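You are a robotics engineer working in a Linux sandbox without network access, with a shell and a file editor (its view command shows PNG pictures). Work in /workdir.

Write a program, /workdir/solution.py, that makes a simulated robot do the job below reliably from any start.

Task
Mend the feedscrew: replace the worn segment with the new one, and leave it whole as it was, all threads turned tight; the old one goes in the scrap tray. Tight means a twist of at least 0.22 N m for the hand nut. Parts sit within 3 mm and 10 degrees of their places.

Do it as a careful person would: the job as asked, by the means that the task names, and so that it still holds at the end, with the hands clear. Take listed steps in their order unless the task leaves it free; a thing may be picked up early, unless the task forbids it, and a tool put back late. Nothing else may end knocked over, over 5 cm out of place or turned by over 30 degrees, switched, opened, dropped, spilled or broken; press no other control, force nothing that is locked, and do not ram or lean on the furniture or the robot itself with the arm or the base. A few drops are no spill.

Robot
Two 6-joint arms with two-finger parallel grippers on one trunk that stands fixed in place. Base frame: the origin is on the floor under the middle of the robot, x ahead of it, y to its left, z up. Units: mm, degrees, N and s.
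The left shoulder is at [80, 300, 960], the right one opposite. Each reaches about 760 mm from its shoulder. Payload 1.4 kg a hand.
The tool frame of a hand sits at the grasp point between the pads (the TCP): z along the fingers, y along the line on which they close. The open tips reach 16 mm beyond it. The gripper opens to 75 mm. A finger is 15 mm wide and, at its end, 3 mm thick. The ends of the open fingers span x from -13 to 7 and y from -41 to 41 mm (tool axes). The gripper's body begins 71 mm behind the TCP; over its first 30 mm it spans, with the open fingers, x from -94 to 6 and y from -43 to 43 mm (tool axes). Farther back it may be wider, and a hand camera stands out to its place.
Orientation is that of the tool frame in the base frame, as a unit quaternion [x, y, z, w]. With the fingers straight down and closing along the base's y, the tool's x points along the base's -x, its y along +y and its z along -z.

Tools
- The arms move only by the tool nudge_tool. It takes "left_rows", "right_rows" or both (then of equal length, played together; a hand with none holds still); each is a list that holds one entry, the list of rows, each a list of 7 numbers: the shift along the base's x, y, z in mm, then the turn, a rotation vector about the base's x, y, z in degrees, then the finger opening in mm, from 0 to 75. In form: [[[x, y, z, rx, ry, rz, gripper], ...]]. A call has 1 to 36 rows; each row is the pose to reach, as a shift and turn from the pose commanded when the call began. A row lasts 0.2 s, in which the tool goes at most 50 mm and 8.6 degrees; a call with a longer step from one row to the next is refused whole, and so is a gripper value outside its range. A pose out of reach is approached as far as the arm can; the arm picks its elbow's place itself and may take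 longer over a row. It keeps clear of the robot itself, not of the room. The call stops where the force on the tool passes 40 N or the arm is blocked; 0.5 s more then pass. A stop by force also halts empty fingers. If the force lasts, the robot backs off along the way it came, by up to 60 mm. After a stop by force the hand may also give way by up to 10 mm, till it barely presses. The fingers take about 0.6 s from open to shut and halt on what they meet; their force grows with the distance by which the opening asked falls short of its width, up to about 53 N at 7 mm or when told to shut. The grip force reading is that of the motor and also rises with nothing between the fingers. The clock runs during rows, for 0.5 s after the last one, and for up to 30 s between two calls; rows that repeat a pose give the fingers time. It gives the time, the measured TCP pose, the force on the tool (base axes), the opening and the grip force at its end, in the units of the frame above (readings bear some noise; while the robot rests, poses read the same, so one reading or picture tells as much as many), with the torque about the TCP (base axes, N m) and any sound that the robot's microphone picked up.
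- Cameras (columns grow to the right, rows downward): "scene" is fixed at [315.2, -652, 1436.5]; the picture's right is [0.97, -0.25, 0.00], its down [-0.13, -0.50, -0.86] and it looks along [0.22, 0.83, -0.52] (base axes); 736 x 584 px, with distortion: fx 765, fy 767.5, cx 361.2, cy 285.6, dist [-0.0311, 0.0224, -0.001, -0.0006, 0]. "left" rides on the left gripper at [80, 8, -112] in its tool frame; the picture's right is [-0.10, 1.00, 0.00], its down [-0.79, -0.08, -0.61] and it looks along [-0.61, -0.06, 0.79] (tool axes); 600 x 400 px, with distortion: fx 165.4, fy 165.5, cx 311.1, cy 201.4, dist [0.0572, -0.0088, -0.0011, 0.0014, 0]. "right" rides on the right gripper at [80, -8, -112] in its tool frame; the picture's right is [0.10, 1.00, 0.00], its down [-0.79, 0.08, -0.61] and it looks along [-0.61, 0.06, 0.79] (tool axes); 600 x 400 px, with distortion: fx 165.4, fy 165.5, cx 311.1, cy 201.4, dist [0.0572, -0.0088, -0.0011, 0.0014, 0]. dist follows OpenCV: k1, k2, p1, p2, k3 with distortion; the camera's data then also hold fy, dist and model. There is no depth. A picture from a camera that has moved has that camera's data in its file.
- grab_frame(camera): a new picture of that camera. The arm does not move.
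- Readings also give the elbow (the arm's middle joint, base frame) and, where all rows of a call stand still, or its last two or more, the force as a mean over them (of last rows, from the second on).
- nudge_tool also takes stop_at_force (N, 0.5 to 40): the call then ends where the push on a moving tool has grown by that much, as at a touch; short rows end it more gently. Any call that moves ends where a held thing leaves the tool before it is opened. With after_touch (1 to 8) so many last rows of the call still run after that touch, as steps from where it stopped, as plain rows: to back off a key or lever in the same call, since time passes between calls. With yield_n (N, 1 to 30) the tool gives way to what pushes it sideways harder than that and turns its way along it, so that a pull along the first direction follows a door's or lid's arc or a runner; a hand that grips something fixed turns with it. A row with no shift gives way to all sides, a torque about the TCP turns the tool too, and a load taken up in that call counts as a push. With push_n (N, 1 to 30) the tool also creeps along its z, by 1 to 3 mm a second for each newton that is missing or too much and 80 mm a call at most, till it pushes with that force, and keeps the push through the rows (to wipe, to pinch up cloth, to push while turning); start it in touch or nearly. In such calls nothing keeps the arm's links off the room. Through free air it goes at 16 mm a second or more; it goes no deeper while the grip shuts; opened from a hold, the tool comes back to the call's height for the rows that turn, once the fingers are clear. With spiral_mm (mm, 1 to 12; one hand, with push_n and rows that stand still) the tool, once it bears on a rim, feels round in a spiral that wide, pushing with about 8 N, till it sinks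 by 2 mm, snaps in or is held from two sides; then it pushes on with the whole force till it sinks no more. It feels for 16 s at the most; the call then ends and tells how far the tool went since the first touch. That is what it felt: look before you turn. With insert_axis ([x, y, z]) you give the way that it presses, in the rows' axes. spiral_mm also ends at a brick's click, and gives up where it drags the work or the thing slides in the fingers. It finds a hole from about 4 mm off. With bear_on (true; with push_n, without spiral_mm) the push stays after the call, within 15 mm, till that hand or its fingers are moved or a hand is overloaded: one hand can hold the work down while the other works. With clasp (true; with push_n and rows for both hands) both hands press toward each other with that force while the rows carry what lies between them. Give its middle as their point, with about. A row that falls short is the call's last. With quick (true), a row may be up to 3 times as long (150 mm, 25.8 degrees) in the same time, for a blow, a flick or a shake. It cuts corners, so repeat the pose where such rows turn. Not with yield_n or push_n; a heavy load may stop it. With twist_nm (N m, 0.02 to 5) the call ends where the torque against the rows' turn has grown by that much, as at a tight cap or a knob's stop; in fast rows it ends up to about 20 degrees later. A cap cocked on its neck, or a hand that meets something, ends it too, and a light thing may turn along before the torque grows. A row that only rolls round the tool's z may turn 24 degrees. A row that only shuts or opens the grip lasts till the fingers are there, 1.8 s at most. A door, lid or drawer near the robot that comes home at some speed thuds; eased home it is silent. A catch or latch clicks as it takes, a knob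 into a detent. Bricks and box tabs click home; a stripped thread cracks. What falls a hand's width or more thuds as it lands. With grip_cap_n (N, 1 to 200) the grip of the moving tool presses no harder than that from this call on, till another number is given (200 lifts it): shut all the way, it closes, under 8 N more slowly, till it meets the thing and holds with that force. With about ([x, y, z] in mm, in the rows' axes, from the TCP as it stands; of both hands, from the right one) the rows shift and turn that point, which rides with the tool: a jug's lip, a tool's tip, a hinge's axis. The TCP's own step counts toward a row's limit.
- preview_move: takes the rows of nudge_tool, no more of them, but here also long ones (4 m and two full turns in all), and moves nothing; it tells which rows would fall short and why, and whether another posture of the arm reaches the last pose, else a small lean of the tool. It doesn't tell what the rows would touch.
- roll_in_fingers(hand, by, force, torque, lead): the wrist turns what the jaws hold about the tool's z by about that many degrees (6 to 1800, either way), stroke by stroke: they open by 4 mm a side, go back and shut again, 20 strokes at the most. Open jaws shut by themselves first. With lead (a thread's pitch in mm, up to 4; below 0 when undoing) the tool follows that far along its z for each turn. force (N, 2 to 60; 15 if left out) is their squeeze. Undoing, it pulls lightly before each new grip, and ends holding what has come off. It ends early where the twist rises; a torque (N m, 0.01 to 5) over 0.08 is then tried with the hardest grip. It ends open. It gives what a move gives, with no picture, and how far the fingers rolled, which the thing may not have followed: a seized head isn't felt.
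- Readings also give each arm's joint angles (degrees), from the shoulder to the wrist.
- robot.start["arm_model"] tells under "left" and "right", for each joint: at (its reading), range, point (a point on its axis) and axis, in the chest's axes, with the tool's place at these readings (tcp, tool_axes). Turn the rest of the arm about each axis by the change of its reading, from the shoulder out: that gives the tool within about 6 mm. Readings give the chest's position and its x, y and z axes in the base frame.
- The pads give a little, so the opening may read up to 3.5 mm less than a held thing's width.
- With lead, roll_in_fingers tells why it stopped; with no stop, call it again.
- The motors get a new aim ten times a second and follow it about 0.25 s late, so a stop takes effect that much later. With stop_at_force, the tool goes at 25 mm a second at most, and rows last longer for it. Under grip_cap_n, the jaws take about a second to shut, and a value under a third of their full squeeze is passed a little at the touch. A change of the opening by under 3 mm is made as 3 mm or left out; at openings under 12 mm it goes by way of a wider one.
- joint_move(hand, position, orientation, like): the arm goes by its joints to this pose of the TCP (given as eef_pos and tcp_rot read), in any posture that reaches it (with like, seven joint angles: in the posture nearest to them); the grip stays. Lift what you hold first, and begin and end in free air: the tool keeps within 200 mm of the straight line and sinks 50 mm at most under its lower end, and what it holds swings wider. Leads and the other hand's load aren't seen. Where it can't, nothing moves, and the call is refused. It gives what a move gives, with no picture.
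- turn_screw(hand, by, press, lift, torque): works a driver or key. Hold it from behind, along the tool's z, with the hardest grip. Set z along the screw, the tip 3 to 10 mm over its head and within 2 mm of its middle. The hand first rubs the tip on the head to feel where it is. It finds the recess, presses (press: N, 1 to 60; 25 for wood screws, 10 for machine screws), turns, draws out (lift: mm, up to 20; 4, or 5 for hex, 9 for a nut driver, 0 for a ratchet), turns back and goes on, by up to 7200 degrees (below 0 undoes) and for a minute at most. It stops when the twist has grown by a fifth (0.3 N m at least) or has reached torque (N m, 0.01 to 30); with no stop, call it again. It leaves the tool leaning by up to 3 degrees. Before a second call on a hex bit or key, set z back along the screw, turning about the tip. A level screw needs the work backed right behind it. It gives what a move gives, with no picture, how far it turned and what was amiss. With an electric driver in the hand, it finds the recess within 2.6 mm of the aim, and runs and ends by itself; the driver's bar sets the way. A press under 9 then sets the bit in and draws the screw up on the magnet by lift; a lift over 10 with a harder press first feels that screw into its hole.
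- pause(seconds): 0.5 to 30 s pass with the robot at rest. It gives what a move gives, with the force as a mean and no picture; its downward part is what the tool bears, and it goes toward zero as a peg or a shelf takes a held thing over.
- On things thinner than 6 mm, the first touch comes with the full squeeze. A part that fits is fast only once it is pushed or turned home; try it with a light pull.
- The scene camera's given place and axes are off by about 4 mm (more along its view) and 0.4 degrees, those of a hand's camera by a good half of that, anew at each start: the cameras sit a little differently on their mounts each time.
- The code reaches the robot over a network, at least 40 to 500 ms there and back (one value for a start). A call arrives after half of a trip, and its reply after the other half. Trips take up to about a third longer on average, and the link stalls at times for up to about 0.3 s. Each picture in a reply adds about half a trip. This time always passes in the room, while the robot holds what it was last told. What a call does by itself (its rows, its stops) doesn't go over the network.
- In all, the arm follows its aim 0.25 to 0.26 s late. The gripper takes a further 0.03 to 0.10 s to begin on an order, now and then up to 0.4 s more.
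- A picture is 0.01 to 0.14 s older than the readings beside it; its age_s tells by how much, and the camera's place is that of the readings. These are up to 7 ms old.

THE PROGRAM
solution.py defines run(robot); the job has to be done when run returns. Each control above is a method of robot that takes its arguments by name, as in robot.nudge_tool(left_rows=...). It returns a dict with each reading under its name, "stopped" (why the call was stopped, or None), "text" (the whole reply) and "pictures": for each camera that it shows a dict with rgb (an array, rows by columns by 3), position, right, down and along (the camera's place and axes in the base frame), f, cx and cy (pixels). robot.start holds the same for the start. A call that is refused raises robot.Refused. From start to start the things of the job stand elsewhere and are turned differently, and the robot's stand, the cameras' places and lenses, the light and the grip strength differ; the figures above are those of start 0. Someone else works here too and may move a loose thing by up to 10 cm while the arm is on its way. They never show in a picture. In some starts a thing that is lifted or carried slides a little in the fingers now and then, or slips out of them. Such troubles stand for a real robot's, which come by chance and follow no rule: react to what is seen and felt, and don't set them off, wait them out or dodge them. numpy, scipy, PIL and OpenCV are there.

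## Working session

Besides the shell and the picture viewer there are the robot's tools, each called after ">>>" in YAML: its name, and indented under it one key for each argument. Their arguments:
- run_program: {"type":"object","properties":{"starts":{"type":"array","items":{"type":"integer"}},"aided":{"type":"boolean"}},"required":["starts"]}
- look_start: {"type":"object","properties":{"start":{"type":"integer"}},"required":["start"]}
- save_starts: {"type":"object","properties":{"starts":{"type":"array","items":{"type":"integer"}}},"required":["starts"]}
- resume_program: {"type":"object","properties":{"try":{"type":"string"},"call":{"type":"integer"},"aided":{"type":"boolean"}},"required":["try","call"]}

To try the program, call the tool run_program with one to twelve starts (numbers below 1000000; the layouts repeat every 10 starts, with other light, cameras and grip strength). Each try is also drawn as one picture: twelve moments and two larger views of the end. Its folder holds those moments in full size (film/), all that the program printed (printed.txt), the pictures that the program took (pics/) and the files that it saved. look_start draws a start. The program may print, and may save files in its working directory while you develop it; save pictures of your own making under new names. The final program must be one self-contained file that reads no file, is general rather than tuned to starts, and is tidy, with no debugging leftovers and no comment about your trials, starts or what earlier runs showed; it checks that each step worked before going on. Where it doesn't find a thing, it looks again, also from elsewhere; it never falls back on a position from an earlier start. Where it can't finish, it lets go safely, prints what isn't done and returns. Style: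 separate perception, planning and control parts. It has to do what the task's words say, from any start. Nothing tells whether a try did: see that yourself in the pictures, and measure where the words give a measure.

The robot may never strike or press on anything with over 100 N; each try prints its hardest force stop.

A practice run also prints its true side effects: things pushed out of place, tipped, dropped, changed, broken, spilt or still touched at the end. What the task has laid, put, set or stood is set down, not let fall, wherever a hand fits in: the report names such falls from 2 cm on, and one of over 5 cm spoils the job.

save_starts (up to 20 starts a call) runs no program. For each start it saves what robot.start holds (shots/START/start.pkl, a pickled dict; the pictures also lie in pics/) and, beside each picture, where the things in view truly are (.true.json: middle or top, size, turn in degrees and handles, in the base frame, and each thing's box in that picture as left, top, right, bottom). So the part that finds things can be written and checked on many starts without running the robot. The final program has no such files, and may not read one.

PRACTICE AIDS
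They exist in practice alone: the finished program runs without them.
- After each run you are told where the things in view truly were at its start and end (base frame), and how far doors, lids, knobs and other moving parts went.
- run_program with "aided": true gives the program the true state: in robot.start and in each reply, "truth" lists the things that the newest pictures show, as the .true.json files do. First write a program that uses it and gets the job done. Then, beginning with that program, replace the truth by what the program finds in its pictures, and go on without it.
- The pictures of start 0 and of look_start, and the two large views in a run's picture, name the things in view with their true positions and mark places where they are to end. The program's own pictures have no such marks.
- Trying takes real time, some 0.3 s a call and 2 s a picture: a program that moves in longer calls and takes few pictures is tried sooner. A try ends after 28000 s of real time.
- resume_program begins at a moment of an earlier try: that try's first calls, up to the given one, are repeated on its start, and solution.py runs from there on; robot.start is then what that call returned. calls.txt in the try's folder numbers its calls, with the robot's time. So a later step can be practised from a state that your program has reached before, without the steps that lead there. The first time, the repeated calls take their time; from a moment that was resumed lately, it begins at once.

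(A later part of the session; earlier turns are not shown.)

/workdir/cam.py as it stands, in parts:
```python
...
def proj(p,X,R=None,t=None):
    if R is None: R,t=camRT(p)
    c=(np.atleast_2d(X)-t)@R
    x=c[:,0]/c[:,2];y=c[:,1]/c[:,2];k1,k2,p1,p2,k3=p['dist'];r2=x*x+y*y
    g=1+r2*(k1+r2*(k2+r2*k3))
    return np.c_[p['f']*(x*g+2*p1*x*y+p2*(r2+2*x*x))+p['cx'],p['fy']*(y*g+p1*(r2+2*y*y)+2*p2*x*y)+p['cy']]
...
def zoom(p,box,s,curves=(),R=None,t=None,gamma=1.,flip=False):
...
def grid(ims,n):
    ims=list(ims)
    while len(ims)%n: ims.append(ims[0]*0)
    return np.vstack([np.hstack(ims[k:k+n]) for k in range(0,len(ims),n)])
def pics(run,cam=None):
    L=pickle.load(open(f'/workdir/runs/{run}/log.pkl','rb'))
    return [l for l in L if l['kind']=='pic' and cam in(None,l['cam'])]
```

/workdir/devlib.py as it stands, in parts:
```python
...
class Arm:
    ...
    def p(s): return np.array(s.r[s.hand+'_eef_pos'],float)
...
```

```bash
cd /workdir && ls && cat devlib.py && cat cam.py
```

```text
an1.py
an2.py
cam.py
crop.py
devlib.py
e1.py
e2.py
e3.py
e4.py
e5.py
e6.py
e7.py
kin.py
pics
reach.py
runs
shots
solution.py
start0
v
import numpy as np, pickle, json, cv2
from scipy.spatial.transform import Rotation as Rot
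def rot(v): return Rot.from_rotvec(v).as_matrix()
def rvec(R): return np.degrees(Rot.from_matrix(R).as_rotvec())
def tool(az,tilt):
    return rot([0,0,np.radians(az)])@rot([0,-np.radians(tilt),0])@np.diag([-1.,1,-1])
def aztilt(R):
    y=R[:,1]; az=np.degrees(np.arctan2(-y[0],y[1])); M=rot([0,0,-np.radians(az)])@R
    return az,np.degrees(np.arctan2(M[0,2],-M[2,2])),np.degrees(np.arcsin(y[2]))
def f1(v): return '['+' '.join(f'{x:.1f}' for x in v)+']'
def U(az): return np.array([np.cos(np.radians(az)),np.sin(np.radians(az)),0])
Z=np.array([0,0,1.])
J=[0,1,3,4,5,6]
class Kin:
    def __init__(s,start,hand):
        m=start['arm_model'][hand]
        s.at=np.array(m['at'])[J]; s.rng=np.array(m['range'])[J]
        C=np.array(start['chest axes']).T; c=np.array(start['chest position'])
        s.pt=np.array(m['point'])[J]@C.T+c; s.ax=np.array(m['axis'])[J]@C.T
        s.ax/=np.linalg.norm(s.ax,axis=1)[:,None]
        s.tcp=C@np.array(m['tcp'])+c; s.R0=Rot.from_matrix(C@np.array(m['tool_axes']).T).as_matrix()
        s.K=[np.array([[0,-a[2],a[1]],[a[2],0,-a[0]],[-a[1],a[0],0]]) for a in s.ax]
    def fk(s,q,jac=False):
        R=np.eye(3);t=np.zeros(3);P=[];A=[]
        for i in range(6):
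            p=s.pt[i];th=np.radians(q[i]-s.at[i]);K=s.K[i]
            Ri=np.eye(3)+np.sin(th)*K+(1-np.cos(th))*K@K
            P.append(R@p+t);A.append(R@s.ax[i])
            t=t+R@(p-Ri@p);R=R@Ri
        x=R@s.tcp+t;Q=R@s.R0
        if not jac: return x,Q
        P=np.array(P);A=np.array(A)
        return x,Q,np.vstack([np.cross(A,x-P).T,A.T]),P
    def ik(s,x,Q,q=None,margin=0):
        q=np.array(s.at if q is None else q,float)
        for it in range(40):
            y,R,Jm,_=s.fk(q,True)
            e=np.r_[x-y,200*Rot.from_matrix(Q@R.T).as_rotvec()]
            if np.linalg.norm(e)<0.03: return q,0.
            Jm=Jm*np.r_[1,1,1,200,200,200][:,None]
            d=np.degrees(np.linalg.solve(Jm.T@Jm+25*np.eye(6),Jm.T@e))
            d*=min(1,20/np.abs(d).max())
            lo=s.rng[:,0]+margin; lo[2]=max(lo[2],16+margin)
            q=np.clip(q+d,lo,s.rng[:,1]-margin)
        return q,np.linalg.norm(e)
LOG=[]
class Arm:
    def __init__(s,robot,hand='left'):
        s.robot=robot;s.hand=hand;s.r=robot.start;s.w=min(75.,s.width)
        s.kin=Kin(robot.start,hand)
        s.band=np.array([.3,.72,.55,.6,.36,.28]);s.bias=np.zeros(6)
        s.cp,s.cR=s.p,s.R;s.dir=np.zeros(6);s.gp,s.gR=s.p,s.R
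    @property
    def p(s): return np.array(s.r[s.hand+'_eef_pos'],float)
    @property
    def R(s): return Rot.from_quat(s.r[s.hand+'_tcp_rot']).as_matrix()
    @property
    def width(s): return s.r[s.hand+'_width']
    @property
    def q(s): return s.kin.ik(s.p,s.R,np.array(s.r[s.hand+'_joint angles'])[J])[0]
    def show(s,tag=''):
        r=s.r;h=s.hand
        snd=[l for l in r['text'].split('\n') if not l.startswith(('left','right','time','chest'))]
        print(f"{tag} t={r['time_s']:.0f} p={f1(s.p)} err={f1(s.p-s.gp)} {f1(rvec(s.R@s.gR.T))} F={f1(r[h+'_contact_force'])} M={r[h+'_moment']} w={s.width} g={r[h+'_gripper_force']}",(r['stopped'] or '')[:50],[l[:90] for l in snd if not l.startswith('stopped')] or '')
    def rows(s,rows,tag='',**kw):
        s.r=s.robot.nudge_tool(**{s.hand+'_rows':[[list(map(float,r)) for r in rows]]},**kw)
        s.w=rows[-1][6]
        s.cp=s.cp+np.array(rows[-1][:3]);s.cR=rot(np.radians(rows[-1][3:6]))@s.cR
        if s.r['stopped'] or 'push_n' in kw or 'yield_n' in kw: s.cp,s.cR=s.p,s.R;s.dir[:]=0
        LOG.append(dict(kind='move',tag=tag,rows=rows,kw=kw,r={k:v for k,v in s.r.items() if k!='pictures'}))
        if tag: s.show(tag)
        return s.r
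    def follow(s,poses,w=None,hold=1,learn=True,**kw):
        w=s.w if w is None else w
        q=s.q;q0=q.copy();ext=q.copy();sg=s.dir.copy();rows=[];trav=np.zeros(6)
        for p,R in poses:
            q,e=s.kin.ik(p,R,q)
            if e>3: print('IK short',e)
            d=q-ext
            flip=(np.abs(d)>0.06)&(np.sign(d)!=sg)
            sg=np.where(flip,np.sign(d),sg);trav=np.where(flip,0,trav)
            fw=np.sign(d)==sg;trav+=np.abs(d)*fw;ext=np.where(fw,q,ext)
            pc,Rc=s.kin.fk(q+s.bias+sg*s.band)
            rows.append([*(pc-s.cp),*rvec(Rc@s.cR.T),w])
        s.dir=sg;s.gp,s.gR=poses[-1]
        f=np.array(rows[0][:6]);n=int(np.ceil(max(np.linalg.norm(f[:3])/48,np.linalg.norm(f[3:])/8.4)))
        rows=[[*(f*k/n),w] for k in range(1,n)]+rows
        r=s.rows(rows+[rows[-1]]*hold,**kw)
        if learn and not r['stopped'] and 'push_n' not in kw:
            err=np.clip(q-s.q,-.5,.5)*(sg!=0)
            s.bias+=0.6*err;s.band=np.clip(s.band+0.2*sg*err,0.1,1.5)
        return r
    def line(s,p,R=None,step=35,astep=6,**kw):
        R=s.gR if R is None else R
        d=np.array(p)-s.p;rv=rvec(R@s.R.T);p=np.array(p,float)
        n=int(max(1,np.ceil(np.linalg.norm(d)/step),np.ceil(np.linalg.norm(rv)/astep)))
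        return s.follow([(s.p+d*k/n,rot(np.radians(rv*k/n))@s.R) for k in range(1,n+1)],**kw)
    def goto(s,p,R=None,tol=1.0,tag='',**kw):
        for k in range(3):
            s.line(p,R,**kw)
            if np.linalg.norm(s.p-p)<tol or s.r['stopped']: break
        if tag: s.show(f'{tag}({k+1})')
    def grip(s,w,**kw): return s.rows([[0,0,0,0,0,0,w]]*2,**kw)
    def pic(s,cam,tag=''):
        r=s.robot.grab_frame(camera=cam)
        LOG.append(dict(kind='pic',tag=tag,cam=cam,pic=r['pictures'][cam],r={k:v for k,v in s.r.items() if k!='pictures'},truth=r.get('truth')))
        return r
def save(): pickle.dump(LOG,open('log.pkl','wb'))
def thing(r,name): return [t for t in r['truth'] if t['name']==name and 'centre' in t]
def tr(r,*names):
    print('     T',' | '.join(f"{n[:4]} {[int(c) for c in t['centre']]} y{t['yaw']:.0f} t{t['tilt']}" for n in names for t in thing(r,n)))
def run(robot):
    try: exp(robot)
    finally: save()
import numpy as np, cv2, pickle
from scipy.spatial.transform import Rotation as Rot
from scipy.optimize import least_squares
def rot(v): return Rot.from_rotvec(v).as_matrix()
def camRT(p):
    R=np.array([p['right'],p['down'],p['along']],float).T
    return Rot.from_matrix(R).as_matrix(),np.array(p['position'],float)
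def proj(p,X,R=None,t=None):
    if R is None: R,t=camRT(p)
    c=(np.atleast_2d(X)-t)@R
    x=c[:,0]/c[:,2];y=c[:,1]/c[:,2];k1,k2,p1,p2,k3=p['dist'];r2=x*x+y*y
    g=1+r2*(k1+r2*(k2+r2*k3))
    return np.c_[p['f']*(x*g+2*p1*x*y+p2*(r2+2*x*x))+p['cx'],p['fy']*(y*g+p1*(r2+2*y*y)+2*p2*x*y)+p['cy']]
def ray(p,uv,R=None):
    if R is None: R,t=camRT(p)
    K=np.array([[p['f'],0,p['cx']],[0,p['fy'],p['cy']],[0,0,1]])
    n=cv2.undistortPointsIter(np.array(uv,float).reshape(-1,1,2),K,np.array(p['dist'],float),None,None,(3,50,1e-9)).reshape(-1,2)
    return np.c_[n,np.ones(len(n))]@R.T
def onz(p,uv,z,R=None,t=None):
    if R is None: R,t=camRT(p)
    d=ray(p,uv,R); return t+d*((z-t[2])/d[:,2])[:,None]
def circ(c,r,z,n=60):
    a=np.linspace(0,2*np.pi,n); return np.c_[c[0]+r*np.cos(a),c[1]+r*np.sin(a),np.full(n,z)]
def sq(c,yaw,h,z,n=12):
    P=np.array([[h,h],[-h,h],[-h,-h],[h,-h],[h,h]],float)
    P=np.vstack([np.linspace(P[i],P[i+1],n) for i in range(4)])
    return np.c_[P,np.full(len(P),z)]@rot([0,0,np.radians(yaw)]).T+[c[0],c[1],0]
def zoom(p,box,s,curves=(),R=None,t=None,gamma=1.,flip=False):
    l,tp,r,b=box
    M=np.array([[s,0,-l*s+(s-1)/2],[0,s,-tp*s+(s-1)/2]],float)
    im=cv2.warpAffine(p['rgb'][:,:,::-1],M,((r-l)*s,(b-tp)*s),flags=cv2.INTER_CUBIC)
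    im=(255*(im/255.)**gamma).astype(np.uint8)
    for C in curves:
        uv=proj(p,C,R,t) if C.shape[1]==3 else C
        uv=uv*s+M[:,2]
        cv2.polylines(im,[np.int32(uv*16)],False,(0,255,0),1,cv2.LINE_AA,4)
    return np.ascontiguousarray(im[::-1,::-1]) if flip else im
def grid(ims,n):
    ims=list(ims)
    while len(ims)%n: ims.append(ims[0]*0)
    return np.vstack([np.hstack(ims[k:k+n]) for k in range(0,len(ims),n)])
def pics(run,cam=None):
    L=pickle.load(open(f'/workdir/runs/{run}/log.pkl','rb'))
    return [l for l in L if l['kind']=='pic' and cam in(None,l['cam'])]
```

```bash
cd /workdir && cat e7.py && ls runs && ls runs/008_start21 && cat shots/0/pics/000_scene.true.json | head -c 5000
```

```text
def exp(robot):
    a=Arm(robot);b=Arm(robot,'right')
    if b.p[2]<1000: b.line(b.p+[-20,0,150]);b.line([250,-380,1040])
    a.line([a.p[0]-30,a.p[1],max(a.p[2],1000)])
    a.line([330,250,1060],tool(-10,8));a.pic('left','over1');r=a.pic('scene','over1')
    a.line([330,100,1060],tool(-36,8));r=a.pic('left','over2')
    m=np.array(thing(r,'mandrel')[0]['centre']);m[2]=0
    az0=np.degrees(np.arctan2(m[1]-300,m[0]-60))
    for daz,t,back,z in [(0,22,80,960),(50,28,70,945),(0,33,60,930),(-50,28,70,945),(0,33,60,930),(-30,42,80,870),(0,48,90,830),(30,42,80,870),(0,25,90,840),(0,46,70,900),(0,30,10,965)]:
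        a.line(m+Z*z-back*U(az0+daz),tool(az0+daz,t))
        a.pic('left',f'{daz}_{t}_{back}_{z}')
    a.line(m+Z*965-90*U(az0),tool(az0,30))
    for p,az,t in [([430,380,900],-15,25),([400,340,850],10,30),([330,420,900],0,15)]:
        a.line(p,tool(az,t));a.pic('left','park')
002_start4
003_start4
004_start4
005_start4
006_start4
007_start4
008_start20
008_start21
008_start22
008_start23
008_start25
008_start26
008_start27
008_start28
008_start29
calls.txt
film
film.png
log.pkl
pics
printed.txt
solution.py
{"time_s": 0.0, "things": [{"name": "mandrel", "centre": [530.0, 226.0, 826.0], "size": [130.0, 130.0, 172.0], "yaw": -134.0, "tilt": 0, "foot_top_z": [740.0, 912.0], "box": [304, 337, 420, 413]}, {"name": "segment", "centre": [530.0, 226.0, 782.0], "size": [54.0, 54.0, 28.0], "yaw": -134.0, "tilt": 0, "foot_top_z": [768.0, 796.0], "box": [342, 344, 379, 371]}, {"name": "segment", "centre": [516.0, 381.0, 754.0], "size": [54.0, 54.0, 28.0], "yaw": -58.0, "tilt": 0, "foot_top_z": [740.0, 768.0], "box": [312, 296, 345, 327]}, {"name": "segment", "centre": [530.0, 226.0, 839.0], "size": [54.0, 54.0, 28.0], "yaw": -134.0, "tilt": 0, "foot_top_z": [825.0, 853.0], "box": [341, 312, 380, 338]}, {"name": "segment", "centre": [530.0, 226.0, 867.0], "size": [54.0, 54.0, 28.0], "yaw": -134.0, "tilt": 0, "foot_top_z": [853.0, 881.0], "box": [340, 289, 380, 322]}, {"name": "end collar", "centre": [530.0, 226.0, 889.0], "size": [38.0, 38.0, 16.0], "yaw": -134.0, "tilt": 0, "foot_top_z": [881.0, 897.0], "box": [346, 281, 374, 301]}, {"name": "hand nut", "centre": [530.0, 226.0, 909.0], "size": [38.0, 37.0, 24.0], "yaw": -134.0, "tilt": 0, "foot_top_z": [897.0, 921.0], "box": [345, 262, 374, 289]}, {"name": "worn segment", "centre": [530.0, 226.0, 810.0], "size": [54.0, 54.0, 28.0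], "yaw": -134.0, "tilt": 0, "foot_top_z": [796.0, 825.0], "box": [341, 327, 380, 355]}, {"name": "scrap tray", "top": [606.0, -64.0, 744.0], "size": [114.0, 94.0], "yaw": -53.0}, {"name": "lab beaker", "centre": [550.0, -460.0, 917.0], "size": [75.0, 71.0, 95.0], "yaw": -90.0, "tilt": 0, "foot_top_z": [870.0, 965.0]}, {"name": "green plug", "centre": [707.0, 435.0, 747.0], "size": [14.0, 14.0, 46.0], "yaw": -180.0, "tilt": 90, "foot_top_z": [739.0, 755.0], "box": [423, 277, 435, 293]}, {"name": "yellow plug", "centre": [749.0, 427.0, 747.0], "size": [14.0, 14.0, 46.0], "yaw": 0.0, "tilt": 90, "foot_top_z": [739.0, 755.0], "box": [448, 276, 460, 292]}, {"name": "top left counter drawer", "centre": [622.0, -520.0, 744.0], "handles": [[390.0, -520.0, 761.0]], "moves": "slides", "axis": [-1.0, 0.0, 0.0], "now": 0.0, "shut_open": [0.0, 445.0]}, {"name": "scrap tray", "centre": [606.0, -64.0, 754.0], "size": [120.0, 100.0, 28.0], "yaw": -53.0, "tilt": 0, "foot_top_z": [740.0, 768.0], "box": [429, 451, 546, 554]}, {"name": "lab bottle", "centre": [720.0, -350.0, 938.0], "size": [70.0, 70.0, 136.0], "yaw": -90.0, "tilt": 0, "foot_top_z": [870.0, 1006.0], "box": [715, 531, 741, 587]}]}
```

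View /workdir/start0/pics/000_scene.png

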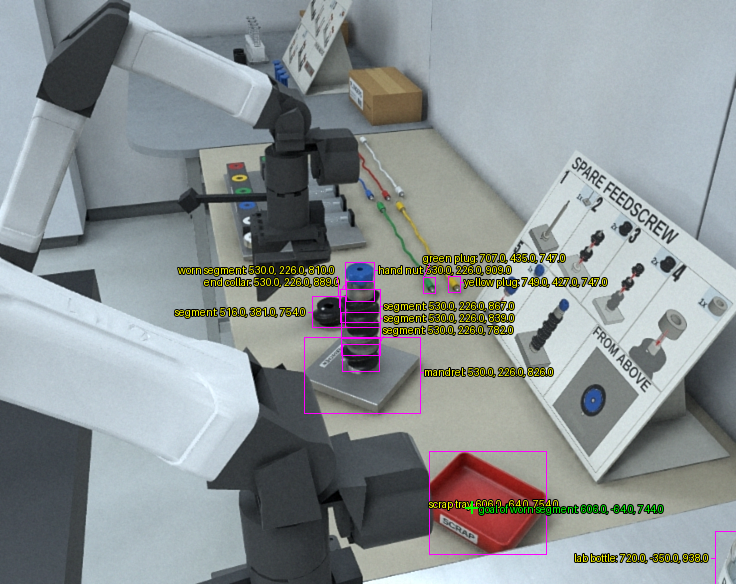

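```bash
cd /workdir && cat > t1.py <<'E'
from cam import *
P=pics('008_start21','left')
ims=[cv2.putText(np.ascontiguousarray(p['pic']['rgb'][::-1,::-1,::-1]),p['tag'],(5,20),0,.6,(0,0,255),2) for p in P]
cv2.imwrite('v/a.png',cv2.resize(grid(ims,4),None,fx=.8,fy=.8,interpolation=cv2.INTER_AREA))
print(len(P))
E
python t1.py
```

```text
16
```

View /workdir/v/a.png

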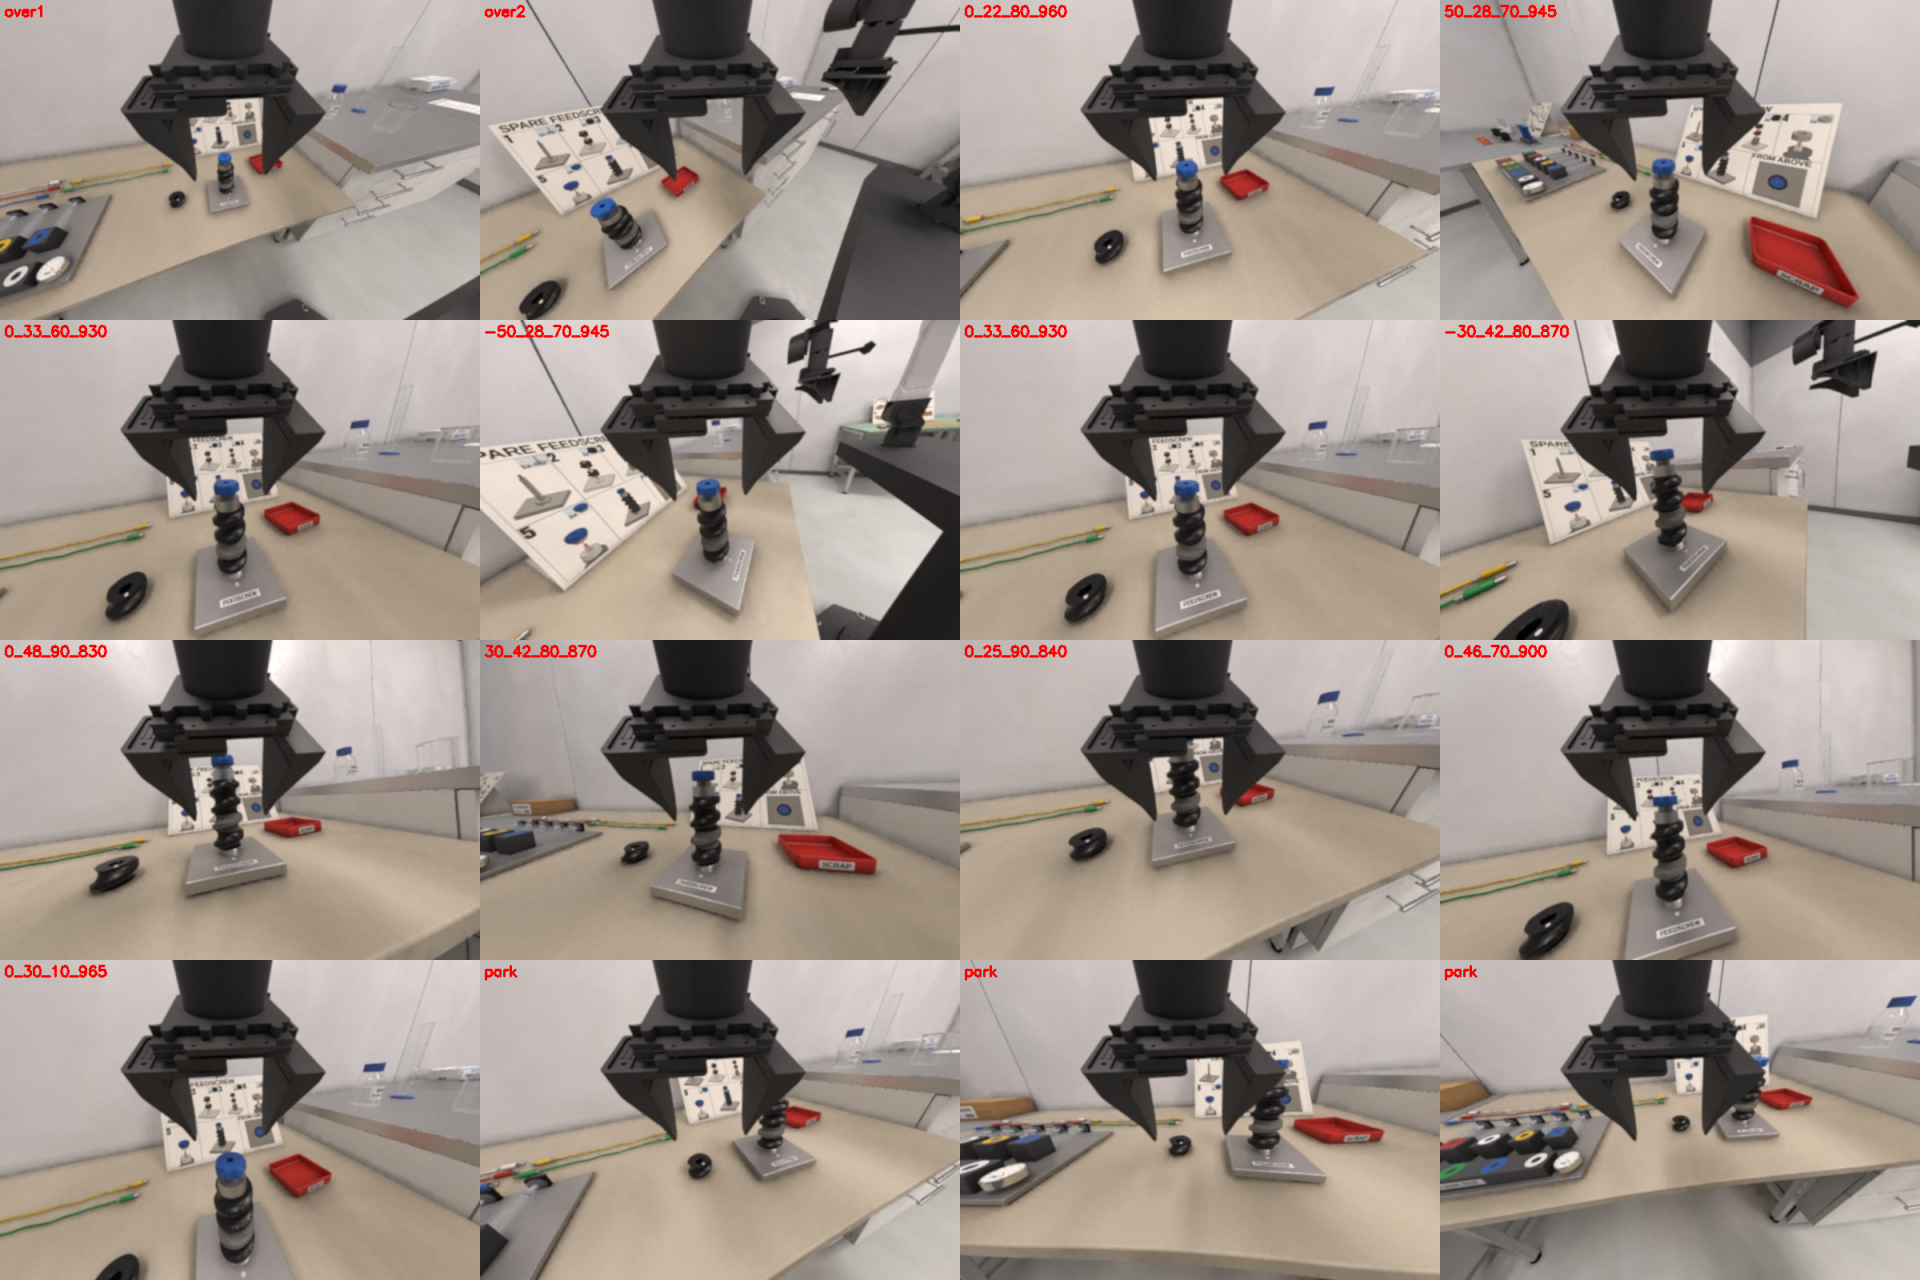

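```bash
cd /workdir && cat > t1.py <<'E'
from cam import *
ims=[]
for run in ['008_start21','008_start22','008_start23','008_start26']:
    P=pics(run,'left')
    for i in (2,4,7):
        p=P[i];m=[t for t in p['truth'] if t['name']=='mandrel'][0]
        c=proj(p['pic'],[m['centre'][0],m['centre'][1],820])[0].astype(int)
        ims.append(zoom(p['pic'],(c[0]-80,c[1]-110,c[0]+80,c[1]+90),3,flip=True))
cv2.imwrite('v/a.png',grid([ims[i] for i in (0,3,6,9,1,4,7,10)],4))
E
python t1.py
```

```text
(no output)
```

View /workdir/v/a.png

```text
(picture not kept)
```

```bash
cd /workdir && cat > t1.py <<'E'
from cam import *
ims=[]
for i in (4,7):
  for run in ['008_start21','008_start22','008_start23','008_start26']:
    P=pics(run,'left')
    p=P[i];m=[t for t in p['truth'] if t['name']=='mandrel'][0]
    c=proj(p['pic'],[m['centre'][0],m['centre'][1],820])[0].astype(int)
    f=cv2.GaussianBlur(p['pic']['rgb'].astype(np.float32),(0,0),0.8)
    ch=np.log((f[...,2]+8)/(f[...,0]*.5+f[...,1]*.5+8))
    g=np.clip((ch+.3)/.45,0,1)*255
    q=dict(p['pic'],rgb=np.dstack([g,g,g]).astype(np.uint8))
    ims.append(zoom(q,(c[0]-80,c[1]-110,c[0]+80,c[1]+90),2,flip=True))
cv2.imwrite('v/a.png',grid(ims,4))
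E
python t1.py
```

```text
(no output)
```

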